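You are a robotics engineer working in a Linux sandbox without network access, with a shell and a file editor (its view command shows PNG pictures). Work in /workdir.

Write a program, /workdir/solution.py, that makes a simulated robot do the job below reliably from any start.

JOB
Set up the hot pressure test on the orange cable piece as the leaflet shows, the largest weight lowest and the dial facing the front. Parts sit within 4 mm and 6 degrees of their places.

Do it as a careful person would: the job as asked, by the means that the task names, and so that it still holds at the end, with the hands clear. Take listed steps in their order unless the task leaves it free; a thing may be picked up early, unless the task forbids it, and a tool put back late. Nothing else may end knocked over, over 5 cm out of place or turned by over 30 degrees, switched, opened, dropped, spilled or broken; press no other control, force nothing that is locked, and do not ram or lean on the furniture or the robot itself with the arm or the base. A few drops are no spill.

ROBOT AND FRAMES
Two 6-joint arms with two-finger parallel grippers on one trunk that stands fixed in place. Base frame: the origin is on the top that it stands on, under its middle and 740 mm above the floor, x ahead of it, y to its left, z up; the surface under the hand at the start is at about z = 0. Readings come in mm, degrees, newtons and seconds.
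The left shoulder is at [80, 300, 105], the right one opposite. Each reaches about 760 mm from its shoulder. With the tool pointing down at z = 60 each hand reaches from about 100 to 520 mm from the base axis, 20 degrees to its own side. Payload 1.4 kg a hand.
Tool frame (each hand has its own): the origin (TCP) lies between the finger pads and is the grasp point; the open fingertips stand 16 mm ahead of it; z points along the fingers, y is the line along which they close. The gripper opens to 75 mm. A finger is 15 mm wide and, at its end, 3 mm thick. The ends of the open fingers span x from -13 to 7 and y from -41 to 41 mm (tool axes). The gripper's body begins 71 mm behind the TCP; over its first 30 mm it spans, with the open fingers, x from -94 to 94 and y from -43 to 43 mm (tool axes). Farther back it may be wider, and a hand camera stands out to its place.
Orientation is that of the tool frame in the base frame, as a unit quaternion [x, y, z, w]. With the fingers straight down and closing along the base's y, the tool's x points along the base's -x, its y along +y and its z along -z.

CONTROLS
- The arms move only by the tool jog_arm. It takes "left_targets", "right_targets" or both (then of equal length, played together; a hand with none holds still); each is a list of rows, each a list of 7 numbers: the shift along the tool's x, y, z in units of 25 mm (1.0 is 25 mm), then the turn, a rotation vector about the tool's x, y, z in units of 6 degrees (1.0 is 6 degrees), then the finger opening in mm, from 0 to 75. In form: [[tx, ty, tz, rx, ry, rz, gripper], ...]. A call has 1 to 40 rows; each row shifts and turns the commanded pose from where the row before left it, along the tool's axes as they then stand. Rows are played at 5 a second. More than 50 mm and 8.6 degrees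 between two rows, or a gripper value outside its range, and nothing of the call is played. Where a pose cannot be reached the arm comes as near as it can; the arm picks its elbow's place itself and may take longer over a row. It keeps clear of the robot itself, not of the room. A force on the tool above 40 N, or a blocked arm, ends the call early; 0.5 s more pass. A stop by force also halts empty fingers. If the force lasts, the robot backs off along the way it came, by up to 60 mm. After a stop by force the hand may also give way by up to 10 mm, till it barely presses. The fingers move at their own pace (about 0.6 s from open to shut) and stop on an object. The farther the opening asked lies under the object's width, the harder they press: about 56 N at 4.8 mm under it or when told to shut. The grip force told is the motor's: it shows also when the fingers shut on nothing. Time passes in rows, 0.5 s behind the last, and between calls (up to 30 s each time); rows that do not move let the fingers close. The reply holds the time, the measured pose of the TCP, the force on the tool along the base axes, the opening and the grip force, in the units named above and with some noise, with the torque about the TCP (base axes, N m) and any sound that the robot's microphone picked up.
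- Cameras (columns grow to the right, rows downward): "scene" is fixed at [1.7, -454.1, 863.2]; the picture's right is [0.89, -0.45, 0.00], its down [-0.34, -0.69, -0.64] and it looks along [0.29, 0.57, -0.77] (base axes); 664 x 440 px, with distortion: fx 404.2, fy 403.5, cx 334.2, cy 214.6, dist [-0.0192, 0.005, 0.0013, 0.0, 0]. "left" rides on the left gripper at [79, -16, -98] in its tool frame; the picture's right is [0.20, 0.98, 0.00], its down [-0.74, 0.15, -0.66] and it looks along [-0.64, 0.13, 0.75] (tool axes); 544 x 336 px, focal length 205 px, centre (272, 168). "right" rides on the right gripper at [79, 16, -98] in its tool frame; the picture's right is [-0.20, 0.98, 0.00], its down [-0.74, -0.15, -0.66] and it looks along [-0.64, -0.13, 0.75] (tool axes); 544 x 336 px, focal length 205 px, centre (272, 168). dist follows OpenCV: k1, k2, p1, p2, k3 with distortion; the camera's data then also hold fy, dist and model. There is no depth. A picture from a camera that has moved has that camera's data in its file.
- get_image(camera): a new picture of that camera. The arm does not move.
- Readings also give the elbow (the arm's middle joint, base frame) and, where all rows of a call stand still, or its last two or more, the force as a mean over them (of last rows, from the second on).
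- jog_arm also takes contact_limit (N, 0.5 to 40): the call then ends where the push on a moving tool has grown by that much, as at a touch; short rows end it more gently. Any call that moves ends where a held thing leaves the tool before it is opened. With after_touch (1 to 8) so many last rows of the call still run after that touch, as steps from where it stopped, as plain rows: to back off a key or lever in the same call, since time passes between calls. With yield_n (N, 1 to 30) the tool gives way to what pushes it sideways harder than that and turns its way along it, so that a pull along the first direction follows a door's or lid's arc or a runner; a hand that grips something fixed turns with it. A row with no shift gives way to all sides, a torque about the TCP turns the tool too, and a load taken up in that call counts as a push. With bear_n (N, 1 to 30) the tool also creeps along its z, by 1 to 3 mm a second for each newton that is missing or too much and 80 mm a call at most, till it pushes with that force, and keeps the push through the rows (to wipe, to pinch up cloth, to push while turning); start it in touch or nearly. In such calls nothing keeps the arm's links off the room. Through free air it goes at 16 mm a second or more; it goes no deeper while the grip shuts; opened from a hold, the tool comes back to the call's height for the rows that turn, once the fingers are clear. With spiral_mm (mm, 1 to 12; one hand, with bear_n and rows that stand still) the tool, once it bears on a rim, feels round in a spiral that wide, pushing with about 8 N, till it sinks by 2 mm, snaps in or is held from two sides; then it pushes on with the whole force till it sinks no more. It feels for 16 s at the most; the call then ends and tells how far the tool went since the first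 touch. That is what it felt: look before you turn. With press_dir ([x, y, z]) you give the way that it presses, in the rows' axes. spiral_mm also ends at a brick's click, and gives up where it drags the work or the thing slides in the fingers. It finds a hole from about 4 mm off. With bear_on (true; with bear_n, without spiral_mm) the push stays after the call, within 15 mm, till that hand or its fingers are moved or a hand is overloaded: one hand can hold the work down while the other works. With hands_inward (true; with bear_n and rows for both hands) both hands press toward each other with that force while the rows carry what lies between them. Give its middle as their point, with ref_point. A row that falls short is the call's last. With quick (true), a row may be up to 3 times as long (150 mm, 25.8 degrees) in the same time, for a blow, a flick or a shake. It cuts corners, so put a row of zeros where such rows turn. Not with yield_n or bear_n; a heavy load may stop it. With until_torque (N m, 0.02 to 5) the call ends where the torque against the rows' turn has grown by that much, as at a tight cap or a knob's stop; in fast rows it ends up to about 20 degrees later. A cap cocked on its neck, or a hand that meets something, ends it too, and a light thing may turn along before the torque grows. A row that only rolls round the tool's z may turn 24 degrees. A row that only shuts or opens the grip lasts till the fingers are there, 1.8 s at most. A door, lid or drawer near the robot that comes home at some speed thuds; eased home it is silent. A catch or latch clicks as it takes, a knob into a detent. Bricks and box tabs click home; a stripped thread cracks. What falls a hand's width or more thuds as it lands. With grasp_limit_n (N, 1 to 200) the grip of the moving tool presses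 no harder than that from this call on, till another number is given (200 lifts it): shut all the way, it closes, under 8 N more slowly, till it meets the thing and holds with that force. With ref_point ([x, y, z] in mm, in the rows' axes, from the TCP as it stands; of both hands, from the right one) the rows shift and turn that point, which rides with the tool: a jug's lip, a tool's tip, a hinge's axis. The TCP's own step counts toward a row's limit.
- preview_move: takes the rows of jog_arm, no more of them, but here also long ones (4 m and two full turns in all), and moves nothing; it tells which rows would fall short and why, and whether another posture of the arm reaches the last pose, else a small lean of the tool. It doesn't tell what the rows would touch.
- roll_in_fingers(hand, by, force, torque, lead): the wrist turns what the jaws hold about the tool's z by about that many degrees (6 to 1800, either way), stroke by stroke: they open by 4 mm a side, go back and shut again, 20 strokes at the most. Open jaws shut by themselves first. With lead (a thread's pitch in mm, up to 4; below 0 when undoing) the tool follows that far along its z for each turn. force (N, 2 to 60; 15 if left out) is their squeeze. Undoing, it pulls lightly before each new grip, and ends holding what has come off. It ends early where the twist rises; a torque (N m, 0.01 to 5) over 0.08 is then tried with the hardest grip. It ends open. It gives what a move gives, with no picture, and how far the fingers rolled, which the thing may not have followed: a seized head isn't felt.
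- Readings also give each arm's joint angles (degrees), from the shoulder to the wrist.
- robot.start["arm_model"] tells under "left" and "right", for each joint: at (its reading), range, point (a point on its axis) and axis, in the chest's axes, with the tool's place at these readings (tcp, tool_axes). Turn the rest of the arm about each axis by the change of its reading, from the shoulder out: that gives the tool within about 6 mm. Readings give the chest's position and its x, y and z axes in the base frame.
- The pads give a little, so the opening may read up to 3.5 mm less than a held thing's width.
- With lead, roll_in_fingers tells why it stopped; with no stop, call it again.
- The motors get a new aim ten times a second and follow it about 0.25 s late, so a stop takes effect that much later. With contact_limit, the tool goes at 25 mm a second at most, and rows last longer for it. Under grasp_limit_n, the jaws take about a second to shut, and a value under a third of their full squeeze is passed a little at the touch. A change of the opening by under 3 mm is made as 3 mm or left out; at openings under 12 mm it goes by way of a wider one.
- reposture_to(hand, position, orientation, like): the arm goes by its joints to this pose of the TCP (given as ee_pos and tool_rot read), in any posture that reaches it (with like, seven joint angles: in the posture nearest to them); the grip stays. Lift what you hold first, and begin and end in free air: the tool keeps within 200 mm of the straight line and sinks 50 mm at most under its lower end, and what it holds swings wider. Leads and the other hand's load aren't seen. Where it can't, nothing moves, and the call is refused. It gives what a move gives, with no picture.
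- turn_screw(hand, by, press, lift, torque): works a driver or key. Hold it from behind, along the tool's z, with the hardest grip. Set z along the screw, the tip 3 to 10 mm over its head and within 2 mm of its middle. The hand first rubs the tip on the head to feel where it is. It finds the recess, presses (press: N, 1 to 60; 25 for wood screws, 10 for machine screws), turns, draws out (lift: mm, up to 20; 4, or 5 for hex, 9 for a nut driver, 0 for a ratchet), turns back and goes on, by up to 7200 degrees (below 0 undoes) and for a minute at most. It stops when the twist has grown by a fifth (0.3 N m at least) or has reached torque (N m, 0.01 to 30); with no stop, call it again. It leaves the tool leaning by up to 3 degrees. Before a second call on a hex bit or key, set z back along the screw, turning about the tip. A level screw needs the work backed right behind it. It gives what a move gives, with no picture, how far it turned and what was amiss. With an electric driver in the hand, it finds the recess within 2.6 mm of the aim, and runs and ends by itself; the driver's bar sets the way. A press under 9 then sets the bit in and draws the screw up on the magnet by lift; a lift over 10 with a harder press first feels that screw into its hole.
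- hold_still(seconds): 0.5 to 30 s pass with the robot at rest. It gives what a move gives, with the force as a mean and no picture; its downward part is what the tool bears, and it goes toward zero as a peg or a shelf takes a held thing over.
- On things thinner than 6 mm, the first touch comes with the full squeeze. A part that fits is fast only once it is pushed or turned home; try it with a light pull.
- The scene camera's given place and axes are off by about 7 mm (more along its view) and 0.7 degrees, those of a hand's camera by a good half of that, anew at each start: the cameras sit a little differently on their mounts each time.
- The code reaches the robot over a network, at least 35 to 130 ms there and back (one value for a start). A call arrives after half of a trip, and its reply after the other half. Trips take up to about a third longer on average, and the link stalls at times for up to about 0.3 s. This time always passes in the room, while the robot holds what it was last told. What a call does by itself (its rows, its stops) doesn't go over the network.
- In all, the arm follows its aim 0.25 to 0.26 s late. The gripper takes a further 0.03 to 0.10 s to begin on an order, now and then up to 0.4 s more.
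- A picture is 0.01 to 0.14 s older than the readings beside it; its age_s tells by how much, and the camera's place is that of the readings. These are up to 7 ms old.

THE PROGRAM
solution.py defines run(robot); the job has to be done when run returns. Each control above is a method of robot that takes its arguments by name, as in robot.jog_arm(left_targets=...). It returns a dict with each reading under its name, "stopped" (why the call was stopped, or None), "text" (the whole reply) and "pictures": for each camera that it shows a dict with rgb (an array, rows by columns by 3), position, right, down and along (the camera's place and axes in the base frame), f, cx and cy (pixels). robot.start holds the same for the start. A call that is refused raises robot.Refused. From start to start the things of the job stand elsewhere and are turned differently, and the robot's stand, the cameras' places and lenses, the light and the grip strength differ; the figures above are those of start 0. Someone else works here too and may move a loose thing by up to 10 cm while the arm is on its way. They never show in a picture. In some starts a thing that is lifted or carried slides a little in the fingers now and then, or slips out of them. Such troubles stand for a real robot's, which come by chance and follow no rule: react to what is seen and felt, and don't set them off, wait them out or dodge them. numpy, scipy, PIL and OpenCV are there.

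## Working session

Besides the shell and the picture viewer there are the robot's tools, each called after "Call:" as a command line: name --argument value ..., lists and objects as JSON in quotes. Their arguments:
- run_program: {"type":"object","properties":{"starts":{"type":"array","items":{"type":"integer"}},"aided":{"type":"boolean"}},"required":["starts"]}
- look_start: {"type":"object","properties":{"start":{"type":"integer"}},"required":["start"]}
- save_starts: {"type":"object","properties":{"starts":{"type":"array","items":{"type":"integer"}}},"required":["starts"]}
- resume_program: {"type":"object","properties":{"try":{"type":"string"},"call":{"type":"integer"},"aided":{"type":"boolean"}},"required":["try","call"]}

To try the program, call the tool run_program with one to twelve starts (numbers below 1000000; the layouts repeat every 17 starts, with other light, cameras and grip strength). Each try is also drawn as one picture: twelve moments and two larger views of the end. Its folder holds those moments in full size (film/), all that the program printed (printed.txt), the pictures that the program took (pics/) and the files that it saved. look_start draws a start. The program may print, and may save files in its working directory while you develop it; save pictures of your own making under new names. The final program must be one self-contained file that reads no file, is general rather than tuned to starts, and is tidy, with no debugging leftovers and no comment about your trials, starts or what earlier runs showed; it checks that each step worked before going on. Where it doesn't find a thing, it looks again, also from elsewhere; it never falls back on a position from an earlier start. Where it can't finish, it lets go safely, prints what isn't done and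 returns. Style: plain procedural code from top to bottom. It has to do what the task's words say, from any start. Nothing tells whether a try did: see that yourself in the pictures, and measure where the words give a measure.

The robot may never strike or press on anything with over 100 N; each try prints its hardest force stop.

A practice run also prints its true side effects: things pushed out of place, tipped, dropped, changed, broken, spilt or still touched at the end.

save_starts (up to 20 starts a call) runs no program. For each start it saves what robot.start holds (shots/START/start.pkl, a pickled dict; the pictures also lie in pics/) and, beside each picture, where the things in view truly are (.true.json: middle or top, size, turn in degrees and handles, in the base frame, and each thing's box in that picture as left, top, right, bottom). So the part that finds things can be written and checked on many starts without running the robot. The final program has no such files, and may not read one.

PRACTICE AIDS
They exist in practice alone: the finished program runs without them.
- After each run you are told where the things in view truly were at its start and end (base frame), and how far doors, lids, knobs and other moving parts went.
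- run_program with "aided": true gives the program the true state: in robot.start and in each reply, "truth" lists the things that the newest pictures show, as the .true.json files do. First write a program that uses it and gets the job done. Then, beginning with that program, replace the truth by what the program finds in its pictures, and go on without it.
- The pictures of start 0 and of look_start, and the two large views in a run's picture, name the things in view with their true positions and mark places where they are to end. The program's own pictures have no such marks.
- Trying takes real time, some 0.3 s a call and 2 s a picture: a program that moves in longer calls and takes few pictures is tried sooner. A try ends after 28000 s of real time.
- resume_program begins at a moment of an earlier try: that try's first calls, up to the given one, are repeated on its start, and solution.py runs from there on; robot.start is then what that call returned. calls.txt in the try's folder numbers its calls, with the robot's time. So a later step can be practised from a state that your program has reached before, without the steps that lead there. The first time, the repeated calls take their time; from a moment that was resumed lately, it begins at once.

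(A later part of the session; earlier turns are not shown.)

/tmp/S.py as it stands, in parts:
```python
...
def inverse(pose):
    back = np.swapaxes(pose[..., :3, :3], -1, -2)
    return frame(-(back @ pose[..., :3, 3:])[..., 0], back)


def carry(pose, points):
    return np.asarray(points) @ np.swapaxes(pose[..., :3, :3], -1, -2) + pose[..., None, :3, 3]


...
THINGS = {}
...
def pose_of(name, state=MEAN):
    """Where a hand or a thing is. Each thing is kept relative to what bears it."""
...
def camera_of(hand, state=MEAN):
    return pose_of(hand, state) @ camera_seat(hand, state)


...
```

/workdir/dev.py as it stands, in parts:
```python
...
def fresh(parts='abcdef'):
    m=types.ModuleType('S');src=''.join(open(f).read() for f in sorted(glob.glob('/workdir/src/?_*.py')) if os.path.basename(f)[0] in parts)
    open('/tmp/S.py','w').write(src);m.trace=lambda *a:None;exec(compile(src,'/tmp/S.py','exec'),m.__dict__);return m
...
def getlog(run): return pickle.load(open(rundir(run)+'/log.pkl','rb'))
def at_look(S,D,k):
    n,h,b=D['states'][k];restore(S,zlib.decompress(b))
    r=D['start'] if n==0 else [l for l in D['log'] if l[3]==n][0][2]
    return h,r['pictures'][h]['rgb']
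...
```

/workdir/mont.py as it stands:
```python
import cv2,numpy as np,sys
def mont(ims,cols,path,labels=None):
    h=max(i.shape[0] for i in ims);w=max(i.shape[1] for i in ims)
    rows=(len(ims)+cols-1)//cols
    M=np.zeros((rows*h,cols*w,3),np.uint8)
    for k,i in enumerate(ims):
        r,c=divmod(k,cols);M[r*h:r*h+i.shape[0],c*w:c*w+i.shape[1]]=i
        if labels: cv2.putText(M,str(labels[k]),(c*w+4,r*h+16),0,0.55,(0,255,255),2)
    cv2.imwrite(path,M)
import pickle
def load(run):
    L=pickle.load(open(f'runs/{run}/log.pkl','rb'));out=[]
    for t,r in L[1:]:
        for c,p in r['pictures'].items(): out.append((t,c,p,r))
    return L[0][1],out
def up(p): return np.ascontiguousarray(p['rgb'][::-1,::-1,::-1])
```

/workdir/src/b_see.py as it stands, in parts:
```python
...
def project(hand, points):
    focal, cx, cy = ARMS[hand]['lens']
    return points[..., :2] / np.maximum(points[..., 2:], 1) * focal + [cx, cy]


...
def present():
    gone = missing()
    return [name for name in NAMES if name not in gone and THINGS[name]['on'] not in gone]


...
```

View /workdir/runs/015_start2/film.png

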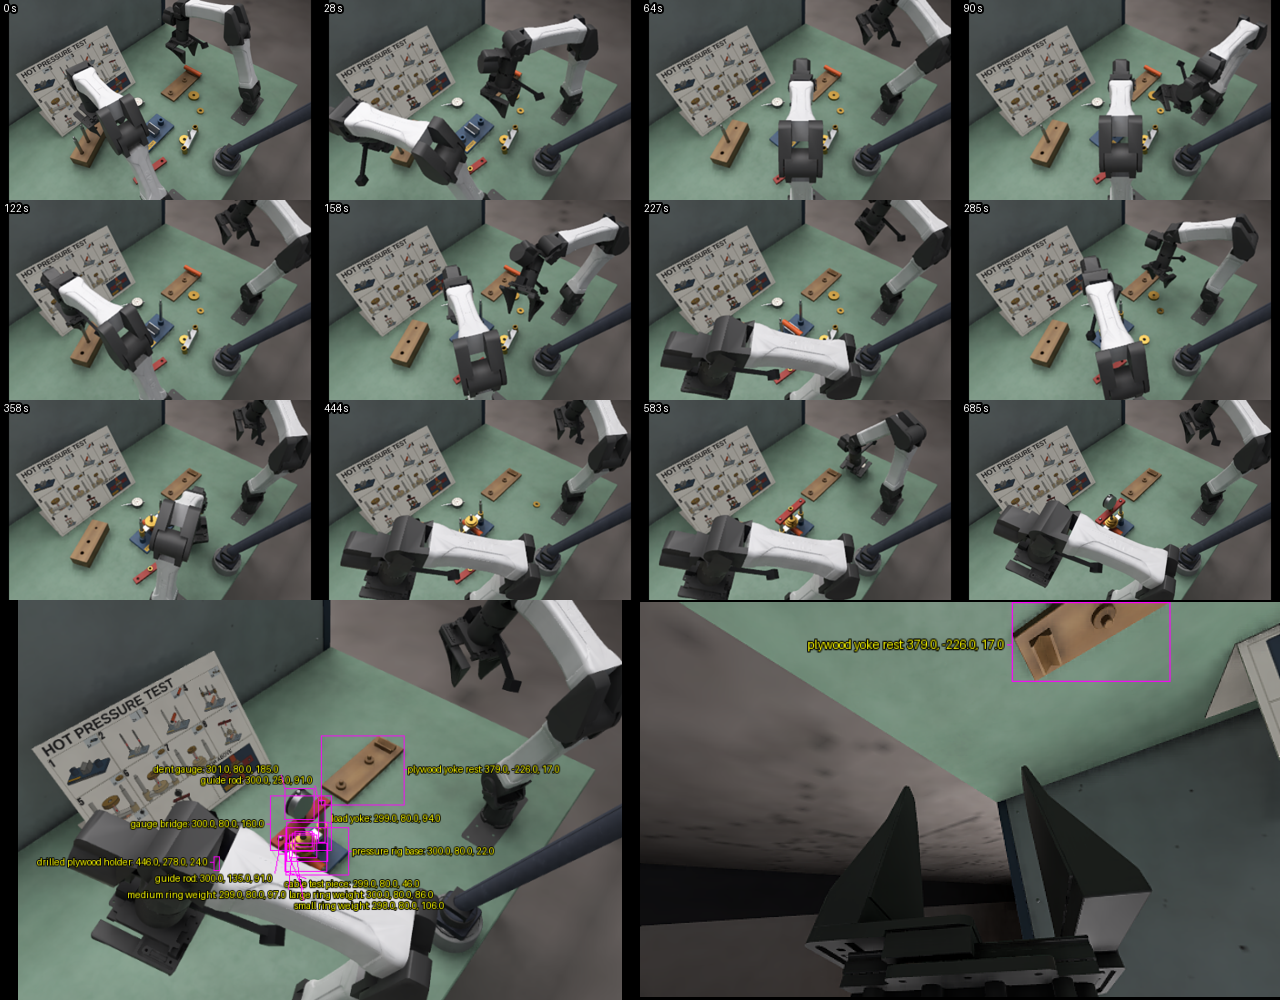

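```bash
cd /workdir; sed -n 14,62p runs/015_start2/trace.txt | cut -c1-170
```

```text
[16 9s] gap 11.2 12
[18 10s]    look 8 l bas+86/223 hol+99/116 yok+62/47 med+90/21 gau+72/80 out+71/85 inn+84/19
[18 10s] insert outer rod merit 26.87
[21 11s]    look 9 l bas+98/86 hol+98/31 res+98/106 cab+62/61 lar+99/48 sma+98/30 gau+81/94 out+99/80
[21 11s] over [-4.7 -0.8 15.7  2.9  2.5  0.4]
[26 12s]    look 10 l bas+98/99 hol+98/27 res+94/109 cab+65/61 lar+99/47 sma+98/27 gau+82/96 out+95/80
[26 12s] over [-1.5  0.8  7.8  0.3  0.7  0. ]
[33 12s]    lag [ 1.9 -1.4 -0.7] [ 0.1 -0.4 -0.8]
[34 12s]    lag [ 1.6 -2.1  6.1] [ 0.9 -1.4  4.4]
[34 12s] PRINT The outer rod did not go in.
[36 12s]    look 11 l bas+88/75 hol+98/28 res+96/107 cab+63/61 lar+99/47 sma+98/19 gau+81/95 out+97/80
[36 13s] insert outer rod merit 26.87
[38 13s] watch [-84.8 -64.4 306.2] [ 0.3  0.7 -0.6] [ 0.8 -0.6 -0. ]
[39 13s]    look 12 r bas+85/164 hol+98/46 res+98/18 bri+89/25 yok+91/149 lar+75/23 med+98/26 sma+91/53 gau+83/69 out+89/25
[40 14s]    look 13 l bas+92/73 hol+98/33 res+96/106 cab+62/61 lar+99/46 sma+98/19 gau+82/92 out+99/80
[40 14s] over [-2.3  2.4 22.8 -0.9 -1.3  0.1]
[43 14s]    look 14 r bas+91/169 hol+98/42 res+98/18 bri+90/25 yok+90/150 lar+80/23 med+96/26 sma+91/53 gau+89/69 out+90/22
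[44 15s]    look 15 l bas+86/95 hol+98/21 res+97/108 cab+61/61 lar+99/47 sma+98/27 gau+80/94 out+97/80
[44 15s] over [-2.7 -0.8  9.8 -0.1  0.2 -0.2]
[46 15s]    lag [ 0.9 -0.3 -0.4] [ 1.5 -1.5 -1. ]
[47 15s]    look 16 r bas+91/163 hol+97/36 res+98/18 bri+91/24 yok+90/150 lar+81/23 med+94/26 sma+94/53 gau+86/69
[47 15s]    entered [ 0.9 -0.2 -0.3]
[48 15s]    lag [ 0.7 -0.2  0.3] [-0.1 -0.3 -0.4]
[50 16s]    look 17 r bas+91/148 hol+98/35 res+98/18 bri+94/23 yok+89/150 lar+83/23 med+96/26 sma+91/53 gau+88/69
[50 16s] down [ 0.9 -0.5  0.2 -0.1 -0.2  0.1] [-0.2 -1.2  2.8]
[54 16s]    look 18 l bas+90/100 hol+98/41 res+96/100 cab+64/58 lar+98/42 sma+98/31 gau+86/87 out+95/91
[54 16s] seated? outer rod [ 1.3 -1.4 -2.8  0.3  0.4  0.1]
[54 18s] direct inner rod 112 113.91
[54 18s] plan inner rod left 12 base lean 20.11
[58 19s]    look 19 l hol+94/133 gau+66/67 inn+71/80
[58 19s] pick inner rod off [-0.1 -0.  -0.1  0.   0.   0. ] to go [ 26.1  -2.5 -70.6   1.    0.5  -0.2]
[62 19s]       strayed gauge [0. 0. 0.] 8.82 -0.36 0.61
[62 19s]    look 20 l hol+89/178 gau+61/38 inn+88/94
[62 19s] pick inner rod off [ 0.1 -0.2 -0.3  0.1  0.1 -0. ] to go [ 0.5 -1.5 -0.9  0.3  0.2 -0.2]
[64 19s] gap 11.2 12
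[66 19s]       strayed gauge [0. 0. 0.] 10.9 3.05 0.64
[66 19s]    look 21 l hol+93/130 gau+64/56 inn+78/76
[66 19s] insert inner rod merit 26.92
[68 20s]       slid (np.int64(20), np.float32(0.90017897), np.float32(0.43880644))
[68 20s]    look 22 l bas+69/228 hol+98/93 res+93/82 cab+61/51 yok+76/36 lar+98/37 sma+96/27 gau+82/29 out+96/82 inn+97/84
[68 20s] over [-0.9 -2.9  0.4  0.1  1.2  0.1]
[72 21s]    look 23 l bas+70/209 hol+98/91 res+94/79 cab+60/50 yok+78/36 lar+98/37 sma+98/27 gau+83/39 out+96/76 inn+90/84
[72 21s] over [-1.6  0.4  8.3  0.1  0.3 -0.1]
[77 21s]    lag [1.  0.1 0.3] [ 1.6 -0.6 -0.7]
[78 21s]    lag [ 2.9 -2.   5.2] [ 1.2 -1.   2.3]
[78 21s] PRINT The inner rod did not go in.
[80 21s]    look 24 l bas+70/198 hol+99/86 res+95/78 cab+57/50 yok+97/15 lar+98/37 sma+98/26 gau+85/51 out+93/78 inn+92/82
[80 21s] insert inner rod merit 26.91
[82 22s] watch [-200.8 -100.5  273.4] [ 0.5  0.8 -0.5] [ 0.8 -0.6 -0. ]
```

```bash
cd /workdir && grep -v "look" runs/015_start4/trace.txt | cut -c1-150 | head -150
```

```text
[12 9s] found [] -77.25
[12 9s] direct outer rod 115 84.62
[12 9s] plan outer rod right 12 base lean 59.94
[15 10s] pick outer rod off [-1.3 -1.  -0.1  0.   0.  -0.3] to go [ 65.1  17.6 -31.9   0.1  -0.6   0. ]
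[18 10s] pick outer rod off [-2.  -1.5 -0.1 -0.1 -0.1 -0.2] to go [-0.9  0.2 -2.  -0.1 -0.   0. ]
[20 10s] gap 11.3 12
[26 12s] insert outer rod merit 26.7
[29 12s] over [-7.3 -3.2 10.8 -1.7  1.6 -0.1]
[36 13s] over [-0.2 -1.8  6.7 -0.6  0.6 -0. ]
[39 13s]    lag [2.2 0.8 6.2] [-0.2  0.8  0.4]
[39 13s] PRINT The outer rod did not go in.
[41 13s] insert outer rod merit 26.71
[43 14s] watch [  86.  -132.5  274.2] [ 0.5 -0.7 -0.5] [ 0.9  0.4 -0. ]
[45 15s] over [-1.4 -3.2 24.2  0.1 -0.3 -0.4]
[48 16s] over [-0.1 -0.2 11.8  0.3 -0.1  0.1]
[55 16s]    lag [-0.3  0.9 -1.4] [ 0.2 -1.1  0.1]
[56 16s]    entered [-0.6  0.7 -1.6]
[57 16s]    lag [0.7 0.2 1.7] [-1.7 -0.3  3.4]
[59 17s] down [ 0.6  0.8  1.2 -0.  -0.  -0.1] [-3.4 -2.5  6.3]
[63 17s] seated? outer rod [ 0.8  0.7 -0.   0.   0.2 -0.1]
[63 18s] direct inner rod 51 110.42
[63 18s] plan inner rod right 12 base lean 50.76
[67 18s] pick inner rod off [-0.2  0.  -0.   0.   0.1 -0. ] to go [ 54.5  12.7 -53.4  -0.8   0.9   0.2]
[75 19s] pick inner rod off [-0.3  0.1 -0.   0.   0.1 -0.1] to go [-1.  -0.8  2.3 -0.2 -0.   0. ]
[77 19s] gap 11.0 12
[79 19s] insert inner rod merit 26.14
[81 20s] over [-6.3 -6.9 18.  -1.7  1.4 -0.2]
[87 20s] over [ 0.3 -0.9  7.9 -0.4 -0.  -0. ]
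[90 20s]    lag [1.9 0.7 1.4] [4.  1.5 0. ]
[91 20s]    lag [1.1 1.5 2.2] [ 2.3  1.  -0.4]
[93 21s] down [ 1.9  2.3 -1.7  0.2 -0.5  0. ] [3.5 2.3 1.8]
[97 21s] seated? inner rod [ 2.3  2.3 -0.4  0.4 -0.2  0. ]
[97 23s] direct cable 39 96.8
[97 23s] plan cable left 22 base lean 47.52
[100 24s] pick cable off [-0.3  1.7  1.1  0.3 -0.1  0. ] to go [-24.7 -45.3 -47.7   0.4  -0.2  -0.2]
[104 24s] pick cable off [-0.4  1.1  1.   0.3 -0.1  0.1] to go [-0.4  0.3 -1.1  0.1 -0.   0.2]
[105 24s] gap 20.9 22
[107 25s] insert cable merit 20.3
[110 26s] over [ 0.2 -3.9 20.8  0.6  0.2 -0.1]
[116 27s] over [-0.8 -1.2  7.6  0.2  0.2  0. ]
[123 27s]    lag [ 2.  -0.7  6.8] [ 0.1 -1.1  1.1]
[123 27s] PRINT The cable did not go in.
[125 27s] insert cable merit 21.42
[127 27s] watch [ -8.9 -73.7 281.1] [ 0.8  0.3 -0.5] [ 0.1 -1.  -0. ]
[129 28s] over [-0.   0.7 27.2  0.   0.1  0.3]
[133 29s] over [-0.6  0.9 12.8 -0.   0.1  0.2]
[140 29s]    lag [ 0.2 -0.6 -0.2] [-1.6  1.  -0.1]
[142 30s]       strayed cable [-6.3 -0.  -6.4] 35.54 13.17 0.99
[142 30s] down [ 0.7  2.1  1.5  4.3 -0.7  3.1] [0.  0.6 2.6]
[146 30s] seated? cable [0.5 3.  0.  1.8 0.2 0.8]
[146 32s] direct cable 39 96.86
[146 32s] plan cable left 22 base lean 43.34
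[150 33s] pick cable off [-0.1 -0.1  0.2 -0.4  0.  -0.2] to go [  0.2 -50.9 -54.2   0.3   0.1  -0.1]
[154 33s] pick cable off [-0.1 -1.  -0.2 -0.9 -0.  -0.3] to go [ 1.2 -0.1 -2.6 -0.2 -0.1  0. ]
[158 33s] gap 20.9 22
[160 34s] insert cable merit 20.32
[162 34s] over [-3.8 -1.1 19.7  0.4  0.9 -0.4]
[168 35s] over [-1.5 -0.8  7.6  0.2  0.4 -0. ]
[175 35s]    lag [-0.3 -0.3  2.5] [0.8 0.6 0.9]
[177 35s] down [-0.8 -0.8  0.6 -0.1 -0.5 -0.2] [-1.1  0.4 -1. ]
[181 36s] seated? cable [ 0.4  0.3 -0.5  0.3 -0.5  0. ]
[181 37s] direct yoke 76 -947.01
[181 38s] via 113.34 107.1 [303.6 221.    0. ]
[181 38s] plan yoke left 10 None lean 16.43
[184 39s] pick yoke off [-0.1  0.5  0.2  0.6  0.2 -0.2] to go [  8.2 -21.7 -71.3   1.1   0.7   0.3]
[187 40s] pick yoke off [-0.1  0.4 -0.1  0.8  0.4 -0.2] to go [ 1.4  0.2 -0.6  0.6  0.2  0.1]
[189 40s] gap 9.3 10
[191 40s] lay yoke 26.73 [303.6 221.    0. ]
[203 42s] direct yoke 76 107.34
[203 42s] plan yoke left 10 base lean 39.07
[206 42s] pick yoke off [ 0.2  0.2 -0.8  0.1  0.4 -0. ] to go [ 40.  -28.8 -61.4  -0.5   0.9   0.1]
[210 43s] pick yoke off [ 0.3  0.2 -1.1  0.4  0.9 -0.2] to go [ 1.9 -0.7  0.2  0.3  0.4  0. ]
[212 43s] gap 9.3 10
[214 43s] insert yoke merit 23.89
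[216 44s] over [-5.   4.3 11.3  1.9  2.6  0.5]
[223 45s] over [-0.4 -0.1  7.9  0.1  0.4  0.2]
[230 45s]    lag [0.4 0.2 2.8] [ 3.8 -1.5 -1.5]
[231 45s]    lag [ 1.7 -3.2 21.1] [2.8 0.9 3.6]
[231 45s] PRINT The yoke did not go in.
[233 46s] insert yoke merit 24.18
[235 46s] watch [-117.5 -103.7  213. ] [ 0.8  0.3 -0.4] [ 0.4 -0.9 -0. ]
[237 47s] over [-0.9 -1.8 30.5 -0.7 -0.5 -0.2]
[240 48s] over [-0.8 -2.  10.4 -0.3  0.3 -0.2]
[247 48s]    lag [0.5 0.4 0.9] [ 3.2 -1.6 -0.4]
[248 49s]    entered [ 0.5 -0.1  0.6]
[249 49s]    lag [ 0.9 -1.5  1.3] [ 6.1 -1.7 -0.2]
[250 49s]    lag [ 2.5 -0.7  6.2] [-1.6  1.5 -1.4]
[250 49s] PRINT The yoke did not go in.
[252 50s] insert yoke merit 24.07
[255 50s] watch [-73.8 -98.2 273. ] [ 0.7  0.5 -0.5] [ 0.4 -0.9 -0. ]
[257 51s] over [-1.2  0.4 27.4  0.  -0.6  0.1]
[260 52s] over [ 0.8 -0.4 11.5 -0.2 -0.2  0.2]
[267 52s]    lag [0.4 0.  0.8] [ 4.  -1.4 -0.6]
[268 53s]    entered [ 0.5 -0.2  0.6]
[269 53s]    lag [ 1.3 -0.4  2. ] [ 3.1 -1.5 -1.4]
[270 53s]    lag [ 0.3 -0.5  1.7] [-3.5  1.5 -3.3]
[271 53s]    lag [ 0.4 -1.6  6.6] [ 0.4  1.3 -1.6]
[271 53s] PRINT The yoke did not go in.
[273 53s] insert yoke merit 24.15
[276 54s] watch [-99.  -89.8 213.5] [ 0.8  0.4 -0.5] [ 0.4 -0.9 -0. ]
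[278 55s] over [-1.8 -1.1 28.8 -0.5 -0.2 -0.1]
[281 56s] over [-1.6 -1.3  9.2 -0.1  0.2 -0.1]
[284 56s]    lag [-0.7 -0.1 -0.4] [ 3.1 -0.9 -1.5]
[285 56s]    entered [-0.5 -0.4 -0.5]
[286 56s]    lag [ 1.4 -1.7  2.1] [ 3.1 -1.2 -1.4]
[287 56s]    lag [ 2.  -1.4  6.6] [-0.2 -0.2 -1.4]
[287 56s] PRINT The yoke did not go in.
[289 57s] lay yoke 26.47 [304.6 220.2   1.9]
[303 59s] direct yoke 76 106.23
[303 59s] plan yoke left 10 base lean 36.08
[306 59s] pick yoke off [ 0.2 -0.1 -0.2  0.1 -0.   0.1] to go [ 17.7 -36.7 -64.7   0.8   1.6   0.1]
[313 60s] pick yoke off [ 0.3 -0.2 -0.3  0.  -0.1  0.1] to go [ 0.4  0.1  0.1 -0.2 -0.2 -0.1]
[314 60s] gap 9.3 10
[316 60s] insert yoke merit 23.2
[318 61s] over [ 1.6  4.3 18.1  1.5  0.3  0.6]
[325 61s] over [-1.7  1.   8.3  0.3  0.5  0.2]
[332 61s]    lag [ 0.6 -0.5 -2.1] [ 4.7 -1.  -0.4]
[333 61s]    lag [-0.5 -0.3 -1.9] [ 5.  -0.3 -0.9]
[334 61s]    lag [-0.6 -1.   2.1] [ 5.9 -0.3  0.1]
[335 61s]    lag [ 0.4 -1.2  0.6] [ 0.2  0.9 -0.6]
[336 61s]    lag [ 0.3 -0.6  1.7] [ 0.1  1.6 -1.1]
[338 62s] down [ 0.5 -0.9 -0.1  0.4  0.4  0.3] [2.6 0.8 0.3]
[342 62s] seated? yoke [0.3 1.1 0.4 0.4 0.3 0.2]
[342 62s] direct large weight 0 -999.0
[344 63s] direct large weight 0 -999.0
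[346 63s] direct large weight 0 -999.0
[348 64s] direct large weight 0 -999.0
[350 64s] direct large weight 0 -999.0
[353 65s] direct large weight 0 -999.0
[356 66s] direct large weight 0 -999.0
[358 67s] direct large weight 0 -999.0
[360 68s] direct large weight 0 -999.0
[363 68s] direct large weight 0 -999.0
[365 69s] direct large weight 0 -999.0
[367 70s] direct large weight 0 -999.0
[371 71s] seated? outer rod [-0.4 -0.  -1.6  1.1  0.2 -0.1]
[371 71s] seated? inner rod [ 0.8  0.1 -2.   0.5  0.1  0. ]
[371 71s] seated? cable [ 0.8  0.7 -0.4  0.1  0.4 -0.3]
[371 71s] seated? yoke [ 0.2 -0.9  0.1 -0.3  0.1  0.4]
[371 71s] PRINT Not done: large weight, medium weight, small weight, bridge, gauge not in place.
[371 71s] end
```

```bash
cd /workdir && grep -v "look" runs/015_start5/trace.txt | cut -c1-130 | head -50; echo; grep -v "look" runs/015_start10/trace.txt | cut -c1-130 | grep -A42 "plan medium"| head -60
```

```text
[15 9s] found [] 22.71
[15 9s] direct outer rod 35 110.23
[15 9s] plan outer rod left 12 base lean 49.62
[18 10s] pick outer rod off [ 1.8 -1.9 -0.  -0.1  0.2 -0.4] to go [ 22.7 -53.7 -49.1  -0.    0.9   0.1]
[21 11s] pick outer rod off [ 2.8 -2.3 -0.1  0.   0.3  0.4] to go [-2.3 -1.4  1.4 -0.5 -0.2  0.9]
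[24 11s] gap 10.8 12
[28 12s] insert outer rod merit 26.94
[30 13s] over [-7.7  6.2 18.3  1.1  0.6 -0.1]
[37 13s] over [1.2 2.3 5.3 0.4 0.1 0. ]
[44 13s]    lag [-0.4 -3.4  8.7] [ 1.3 -3.4  1.1]
[44 13s] PRINT The outer rod did not go in.
[46 13s] insert outer rod merit 26.94
[48 14s] over [-0.2  1.9 16.5  1.3  0.3 -0.1]
[52 14s] over [ 0.2  0.4  8.4  0.3  0.2 -0.2]
[59 15s]    lag [-0.1 -1.1  6.2] [ 0.9 -2.4  0.9]
[59 15s] PRINT The outer rod did not go in.
[61 15s] insert outer rod merit 26.94
[63 16s] over [ 0.3  0.7 26.   0.1  0.1 -0.1]
[65 16s] over [ 0.3  0.6  9.   0.3  0.2 -0.1]
[67 16s]    lag [ 1.7 -8.1 11.4] [ 0.7 -1.4  0.4]
[67 16s] PRINT The outer rod did not go in.
[69 16s] insert outer rod merit 26.91
[71 17s] over [-0.1  0.9 24.2  0.7  0.3 -0.1]
[73 17s] over [0.1 0.3 9.5 0.1 0.1 0. ]
[76 17s]    lag [-0.1 -0.8  3.4] [ 1.  -1.1  0.4]
[77 17s]    lag [-0.3 -0.6  6. ] [0.  0.3 1. ]
[77 17s] PRINT The outer rod did not go in.
[79 18s] lay outer rod 25.23 [356.9  42.5   5.6]
[91 20s] direct outer rod 33 108.99
[91 20s] plan outer rod left 12 base lean 49.48
[94 20s] pick outer rod off [-0.2 -0.1 -0.   0.   0.  -0. ] to go [ 19.5 -50.9 -51.1   0.9   0.4  -0.2]
[147 43s] direct outer rod 33 -943.48
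[147 44s] via 81.51 -943.48 [  46.3 -758.2    6. ]
[147 44s] plan outer rod right 12 None lean 0.13
[151 44s] pick outer rod off [ 0.   0.6 -0.  -0.1  0.   0. ] to go [  0.    0.1 -62.8   0.2   0.2   0.2]
[154 44s] pick outer rod off [ 0.   0.8 -0.  -0.1  0.   0.1] to go [ 0.3 -1.3 -0.7  0.1  0.  -0. ]
[156 44s] gap 10.8 12
[158 45s]       slid (np.int64(40), np.float32(0.67194045), np.float32(0.3248728))
[162 46s] lay outer rod 20.36 [  46.3 -758.2    6. ]
[163 46s] lay outer rod 13.76 [  46.3 -758.2    6. ]
[164 47s] lay outer rod 11.36 [  46.3 -758.2    6. ]
[165 48s] lay outer rod -99.0 [50.8 14.6  5.2]
[165 48s] lay outer rod 23.19 [178.2 -96.3   6. ]
[178 51s] direct outer rod 33 77.98
[178 52s] via 91.38 -943.49 [101.8 -96.3   6. ]
[178 52s] plan outer rod left 12 base lean 30.0
[180 52s]       strayed base [0. 0. 0.] 31.78 21.56 0.79
[180 53s] pick outer rod off [-0.  -0.1 -0.  -0.  -0.   0. ] to go [ 18.3 -32.  -64.8  -0.    0.   -0.1]
[183 54s] pick outer rod off [ 0.  -0.1  0.   0.   0.   0. ] to go [ 0.6  0.1 -0.8 -0.  -0.   0.1]
[184 54s] gap 10.5 12

[192 36s] plan medium weight left 42 base lean 13.15
[195 37s] pick medium weight off [-0. -0. -0. -0.  0. -0.] to go [  6.7 -14.3 -79.3   0.4   1.5  -0.2]
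[199 38s] pick medium weight off [-0.1 -0.1  0.  -0.1  0.  -0.1] to go [-0.7 -2.3  0.2 -0.3  0.2 -0.1]
[203 38s] gap 40.8 42
[205 38s] insert medium weight merit 18.85
[207 39s] over [ 0.5  1.  24.3 -0.   0.3  0.2]
[209 39s] over [-0.1  1.7  9.2  0.2  0.   0.2]
[213 39s]    lag [ 1.  -0.2  1.4] [ 2.3 -1.2 -0.7]
[214 39s]    lag [ 2.4 -2.2  8.2] [0.5 0.1 5.8]
[214 39s] PRINT The medium weight did not go in.
[216 40s] insert medium weight merit 18.89
[218 40s] watch [  56.7 -136.3  341.7] [-0.1  0.9 -0.4] [ 0.8 -0.5 -0. ]
[220 41s] over [-0.9  1.3 25.2 -0.  -0.1  0.2]
[223 42s] over [-1.   0.6  9.6  0.1  0.1  0.2]
[225 43s]    lag [ 0.3 -0.4  1.3] [ 3.4 -0.3  0. ]
[226 43s]    entered [ 0.3 -0.5  1.3]
[227 43s]    lag [ 3.3 -2.2  7.2] [1.  0.6 5.7]
[227 43s] PRINT The medium weight did not go in.
[229 44s] insert medium weight merit 17.95
[232 44s] watch [-104.3  -97.5  324.3] [-0.1  0.9 -0.4] [ 0.8 -0.6 -0. ]
[234 45s] over [-0.7  2.1 25.5  0.2 -0.1  0.1]
[237 46s] over [ 0.8  0.9  8.6  0.1 -0.1  0.1]
[239 46s]    lag [ 0.7 -0.2  1.7] [1.1 0.  0. ]
[240 46s]    entered [ 0.7 -0.2  1.7]
[241 46s]    lag [ 3.4 -2.4  7.3] [0.7 0.8 4.9]
[241 46s] PRINT The medium weight did not go in.
[243 47s] insert medium weight merit 17.84
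[247 48s] watch [ -42.4 -134.8  341.1] [ 0.2  0.9 -0.4] [ 0.7 -0.8 -0. ]
[249 49s] over [-0.4  0.2 25.   0.   0.2 -0.2]
[252 50s] over [-0.1  0.   9.3 -0.1 -0.2 -0.2]
[256 50s]    lag [ 0.4 -0.6  2. ] [ 1.3 -0.4  0.8]
[257 51s]    entered [ 0.4 -0.6  2. ]
[258 51s]    lag [ 0.  -1.1  2.3] [ 0.3 -0.5 -0.6]
[260 51s] down [ 1.5 -1.5 -0.6 -0.4 -0.6  0. ] [ 1.2 -0.2  2.7]
[264 51s] seated? medium weight [ 1.1 -0.8 -1.5 -0.1 -0.5  0. ]
[264 52s] direct small weight 13 99.77
[264 52s] plan small weight left 32 base lean 33.33
[268 53s] pick small weight off [-0.   0.4  0.1 -0.1 -0.  -0. ] to go [ 17.8 -33.9 -70.3   0.8   1.2  -0.2]
[272 53s] pick small weight off [-0.2  0.8  0.3 -0.6 -0.1  0.1] to go [-0.4  0.6  1.2 -0.3  0.3  0.2]
[273 53s] gap 30.0 32
[274 53s] PRINT The left arm stopped: stopped in row 5 (left hand): the held thing left the tool; the commanded pose is now the me
[275 53s] PRINT The small weight slipped out of the fingers.
[278 54s] direct small weight 13 100.18
```

```bash
cd /workdir && cat calls.py; python calls.py 015_start5 59 78 | cut -c1-220; grep -n "look" runs/015_start5/trace.txt | sed -n 20,32p | cut -c1-150
```

```text
from dev import *
S=fresh();D=getlog(sys.argv[1]);a,b=map(int,sys.argv[2:4])
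for n,k,r,i in D['log']:
    if a<=i<=b:
        if n=='get_image': print(i,'image',k);continue
        h='left' if 'left_targets' in k else 'right';R=np.array(k[h+'_targets'])
        print(i,h[0],len(R),'sum',(R[:,:6].sum(0)*[25,25,25,6,6,6]).round(1),'g%.0f'%R[-1,6],'->',np.array(r[h+'_ee_pos']),'q',np.array(r[h+'_joint angles']).round()[[0,1,3,4,5,6]] if h+'_joint angles' in r else '','F',np.array(r[h+'_wrist_force']).round(),r[h+'_finger_gap'],*[x[-110:] for x in r['text'].split('\n') if 'reach' in x or 'sound' in x.lower() or 'stop' in x])
59 l 6 sum [14.8 -0.3 11.3 -0.  -0.2 -0. ] g0 -> [ 207.2 -278.   136.5] q [76. 38. 65. 25. 92.  2.] F [ 1. -2.  1.] 10.5
60 l 5 sum [-24.4   0.4 -18.1   0.1   0.5  -0.1] g0 -> [ 207.7 -277.1  173.5] q [76. 38. 57. 33. 92.  2.] F [-1.  4. -3.] 10.5
61 image {'camera': 'left'}
62 l 4 sum [-2.8 -0.3 -3.2 -0.1 -0.9  0.1] g0 -> [ 207.5 -276.6  169.9] q [76. 38. 58. 32. 92.  2.] F [-0. -4.  0.] 10.5
63 image {'camera': 'left'}
64 l 3 sum [ 8.  -0.1  6.2 -0.  -0.6 -0.1] g0 -> [ 207.7 -277.4  153.3] q [76. 38. 62. 28. 92.  2.] F [ 1. -4.  0.] 10.5
65 image {'camera': 'left'}
66 l 2 sum [ 4.4  0.2  3.3 -0.  -0.1 -0. ] g0 -> [ 207.7 -277.4  148.8] q [76. 37. 64. 26. 92.  2.] F [ 1. -4. -0.] 10.5
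67 l 6 sum [20.9  0.1 16.5  0.   0.8  0.1] g0 -> [ 208.4 -282.5  140.8] q [76. 37. 68. 21. 92.  2.] F [ 1. -1.  0.] 10.5
68 l 4 sum [-33.6  -0.  -19.2   0.1  -2.   -0.1] g0 -> [ 208.6 -280.7  160.5] q [76. 37. 63. 26. 92.  2.] F [-1.  1. -3.] 10.5
69 image {'camera': 'left'}
70 l 4 sum [-4.   1.1 -7.3 -0.1 -1.9 -0.7] g0 -> [ 208.4 -279.   167.6] q [76. 35. 65. 24. 92.  2.] F [ 1. -4. -1.] 10.5
71 image {'camera': 'left'}
72 l 3 sum [11.8  0.1  7.8 -0.  -0.7  0.1] g0 -> [ 208.3 -278.4  153.3] q [76. 34. 70. 19. 92.  2.] F [ 2. -5. -0.] 10.5
73 image {'camera': 'left'}
74 l 2 sum [ 7.8 -0.   5.2  0.1  0.2  0.1] g0 -> [ 208.  -278.6  148.4] q [76. 34. 71. 18. 92.  2.] F [ 0. -3. -1.] 10.5
75 l 2 sum [0.1 0.7 0.4 0.1 0.1 0. ] g0 -> [ 208.5 -278.5  148.3] q [76. 34. 71. 18. 92.  2.] F [ 0. -3. -1.] 10.5
76 l 6 sum [21.2 -0.4 14.1 -0.   0.5  0. ] g0 -> [ 208.  -279.2  132.2] q [76. 34. 75. 14. 92.  2.] F [ 1. -1.  0.] 10.5
77 l 5 sum [10.1  0.2  6.5 -0.   0.  -0.1] g0 -> [ 207.6 -278.8  122.7] q [76. 34. 77. 11. 92.  2.] F [0. 0. 1.] 10.5
78 l 7 sum [-51.   -0.2 -34.1   0.1  -1.6   0.1] g0 -> [ 208.9 -277.7  163.8] q [76. 33. 70. 19. 91.  2.] F [ 0. -3. -2.] 10.5
37:[63 16s]    look 19 l res+93/111 cab+87/48 yok+77/79 lar+97/49 sma+98/23 out+88/94
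39:[65 16s]    look 20 l res+93/119 cab+90/46 yok+77/84 lar+98/50 med+94/24 sma+98/24 gau+87/46 out+89/94
43:[69 16s]    look 21 l res+88/120 cab+89/46 yok+79/92 lar+98/50 sma+97/24 gau+73/16 out+88/93
45:[71 17s]    look 22 l res+89/116 cab+86/46 yok+77/86 lar+99/44 sma+97/24 out+86/93
47:[73 17s]    look 23 l res+92/120 cab+89/48 yok+76/88 lar+99/50 sma+98/24 gau+80/28 out+86/92
52:[79 18s]    look 24 l res+90/117 cab+84/47 yok+76/91 lar+98/40 sma+98/23 out+88/92
54:[81 19s]    look 25 l bas+93/79 hol+98/26 gau+82/76 out+81/92 inn+82/78
55:[91 19s]    look 26 l gau+98/18 out?31/64 inn+51/62
58:[94 20s]    look 27 l bas+92/171 hol+98/89 gau+83/81 out-25/90 inn+86/80
60:[97 21s]    look 28 l bas+96/134 hol+98/119 gau+76/88 out-30/45 inn+93/25
61:[99 22s]    look 29 l bas+95/188 hol+99/161 med+95/24 gau+85/115 out-0/27 inn+80/76
62:[101 22s]    look 30 l hol+99/135 gau+84/80 out-3/27 inn+78/65
63:[103 23s]    look 31 l hol+96/129 gau+68/62 out-1/51 inn+78/64
```

View /workdir/runs/015_start5/film.png

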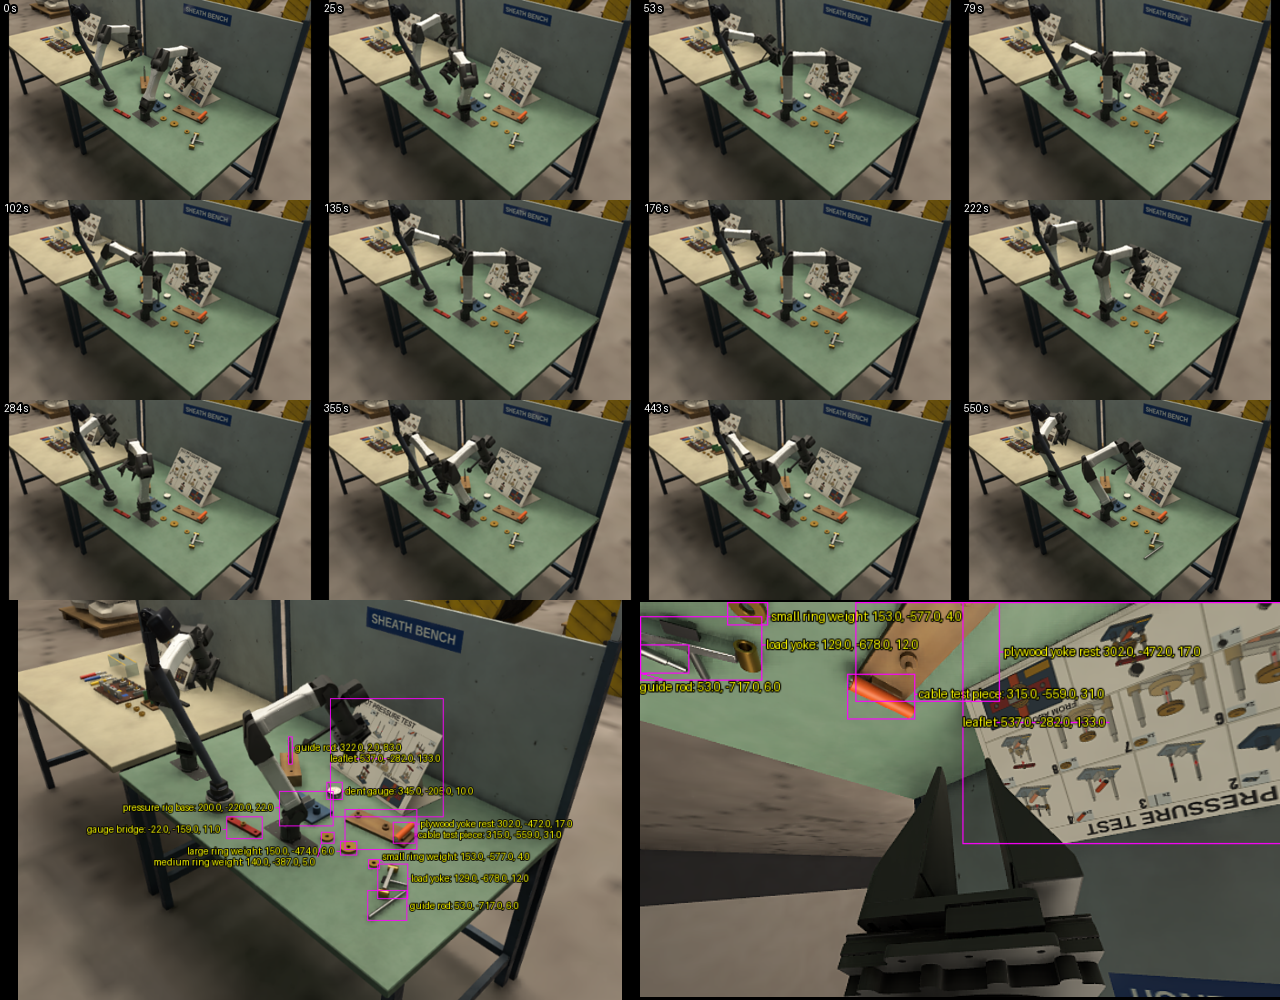

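```bash
cd /workdir && grep -v "look" runs/015_start5/trace.txt | cut -c1-130 | sed -n 50,110p; grep "look" runs/015_start5/trace.txt | sed -n 27,64p | grep -n "out" | cut -c1-130
```

```text
[184 54s] gap 10.5 12
[188 55s] insert outer rod merit -99.0
[188 55s] lay outer rod 19.65 [178.4 -97.9   6.4]
[200 56s] direct outer rod 33 78.81
[200 57s] via 90.91 -943.67 [103.7  41.8   6. ]
[200 57s] plan outer rod left 12 base lean 40.22
[203 58s] pick outer rod off [0. 0. 0. 0. 0. 0.] to go [ 21.8 -39.3 -59.7   0.7   0.    0.2]
[211 59s] pick outer rod off [-0.3  0.4 -0.2  0.2  0.1 -0.3] to go [-0.4  2.7 -1.2  0.7  0.2 -0.1]
[218 59s] gap 10.5 12
[224 61s] insert outer rod merit 17.13
[224 61s] insert outer rod merit 17.13
[224 61s] insert outer rod merit 17.13
[224 61s] insert outer rod merit 17.13
[224 61s] lay outer rod 19.45 [179.4 -96.6   5.8]
[237 62s] direct outer rod 32 70.38
[237 63s] via 87.96 -943.58 [101.8  36.3   6. ]
[237 63s] plan outer rod left 12 base lean 39.69
[240 64s] pick outer rod off [ 0.2 -0.2  0.   0.1  0.  -0. ] to go [ 22.3 -39.6 -58.8   0.5  -0.1   0.4]
[248 65s] pick outer rod off [ 0.2 -0.  -0.2  0.1  0.   0.1] to go [-0.8  1.  -1.1  0.3 -0.   0.1]
[250 65s] gap 10.5 12
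[252 65s]       strayed outer rod [11.1 -0.  14.2] 7.84 2.76 0.55
[256 67s] insert outer rod merit 8.62
[256 67s] insert outer rod merit 8.62
[256 67s] insert outer rod merit 8.62
[256 67s] insert outer rod merit 8.62
[256 67s] lay outer rod 20.92 [177.2 -98.8   5.4]
[258 68s]       strayed base [0. 0. 0.] 36.26 23.06 0.65
[269 69s] direct outer rod 33 -943.29
[269 70s] via 91.5 -943.29 [ -96.5 -720.     6. ]
[269 70s] plan outer rod right 12 None lean 0.55
[273 71s] pick outer rod off [ 0.3  0.1 -0.1 -0.1 -0.1  0.1] to go [ -0.1  -0.1 -75.4  -0.1  -0.2   0. ]
[276 71s] pick outer rod off [ 0.3  0.1 -0.1 -0.1 -0.1  0.1] to go [ 0.2 -0.6 -0.1  0.1 -0.   0. ]
[277 71s] gap 10.8 12
[279 72s] lay outer rod 21.49 [ -96.5 -720.     6. ]
[282 72s]       slid (np.int64(45), np.float32(0.6202626), np.float32(0.30970323))
[289 73s] direct outer rod 33 -943.29
[289 74s] via -999.0 -943.29 [360.  376.5   6. ]
[291 75s] direct outer rod 32 -943.61
[291 75s] via -999.0 -943.61 [360.  376.5   6. ]
[293 76s] direct outer rod 32 -943.55
[293 77s] via -999.0 -943.55 [360.  376.5   6. ]
[295 78s] direct outer rod 32 -943.52
[295 78s] via -999.0 -943.52 [360.  376.5   6. ]
[297 79s] direct outer rod 32 -943.55
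[297 80s] via -999.0 -943.55 [360.  376.5   6. ]
[301 81s] PRINT Not done: outer rod, inner rod, cable, yoke, large weight, medium weight, small weight, bridge, gauge not in place
[301 81s] end
1:[91 19s]    look 26 l gau+98/18 out?31/64 inn+51/62
2:[94 20s]    look 27 l bas+92/171 hol+98/89 gau+83/81 out-25/90 inn+86/80
3:[97 21s]    look 28 l bas+96/134 hol+98/119 gau+76/88 out-30/45 inn+93/25
4:[99 22s]    look 29 l bas+95/188 hol+99/161 med+95/24 gau+85/115 out-0/27 inn+80/76
5:[101 22s]    look 30 l hol+99/135 gau+84/80 out-3/27 inn+78/65
6:[103 23s]    look 31 l hol+96/129 gau+68/62 out-1/51 inn+78/64
7:[105 24s]    look 32 l hol+99/136 gau+72/59 out-2/63 inn+88/65
23:[139 39s]    look 48 r bas+89/244 hol+95/125 res+94/55 gau+79/46 out?38/46 inn+95/66
25:[143 41s]    look 50 r bas+76/213 hol+98/122 res+96/46 cab+61/31 yok+94/21 lar+59/25 med+60/33 gau+87/126 out?41/37 inn+74/60
27:[147 43s]    look 52 r bas+79/201 hol+99/89 res+96/26 gau+76/92 out+89/90 inn+85/28
28:[151 44s]    look 53 r out+77/129
29:[154 44s]    look 54 r out+62/194
30:[158 45s]    look 55 r out?62/90
31:[160 45s]    look 56 r out+80/90
32:[162 46s]    look 57 r out+83/89
33:[168 49s]    look 58 r out+82/88
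34:[175 50s]    look 59 r hol+83/36 bri?47/18 out-45/79
35:[178 51s]    look 60 l bas+89/186 hol+98/20 gau+89/98 out+55/81
36:[180 53s]    look 61 l bas+79/94 hol+98/104 med+74/15 gau+95/50 out?45/88 inn+68/38
37:[183 54s]    look 62 l bas+81/76 hol+98/109 bri-0/75 lar+82/16 gau+67/37 out?40/114
38:[186 54s]    look 63 l bas+72/101 hol+99/130 bri-0/74 lar+81/15 out+51/42 inn+48/22
```

```bash
cd /workdir && export OMP_NUM_THREADS=1 && cat > t14.py <<'E'
from dev import *
S=fresh();ims=[];labs=[]
for run in sys.argv[1].split(','):
    D=getlog(run);c=[];held=[]
    for k in range(len(D['states'])):
        h,rgb=at_look(S,D,k)
        if 'gauge' not in S.present(): continue
        T=S.inverse(S.camera_of(h))@S.pose_of('gauge');p=S.carry(T,[[0,0,21]]);u=S.project(h,p)[0]
        if p[0,2]>40 and 25<u[0]<520 and 20<u[1]<316: (c if S.THINGS['gauge']['on'] is None else held).append((k,u,p[0,2],rgb))
    pickd=c[:1]+c[len(c)//2:len(c)//2+1]+c[-3:]+held[:1]+held[2:3]+held[-1:]
    for k,u,z,rgb in (pickd+pickd[-1:]*8)[:8]:
        r=45*205/z;M=np.float32([[-95/r,0,95+u[0]*95/r],[0,-95/r,95+u[1]*95/r]])
        ims.append(cv2.warpAffine(np.ascontiguousarray(rgb[...,::-1]),M,(190,190),flags=cv2.INTER_CUBIC));labs.append('%s:%d'%(run.split('start')[1],k))
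mont(ims,8,'v/a.png',labs)
E
python t14.py 015_start2,015_start3,015_start10,015_start14,014_start13
```

```text
(no output)
```

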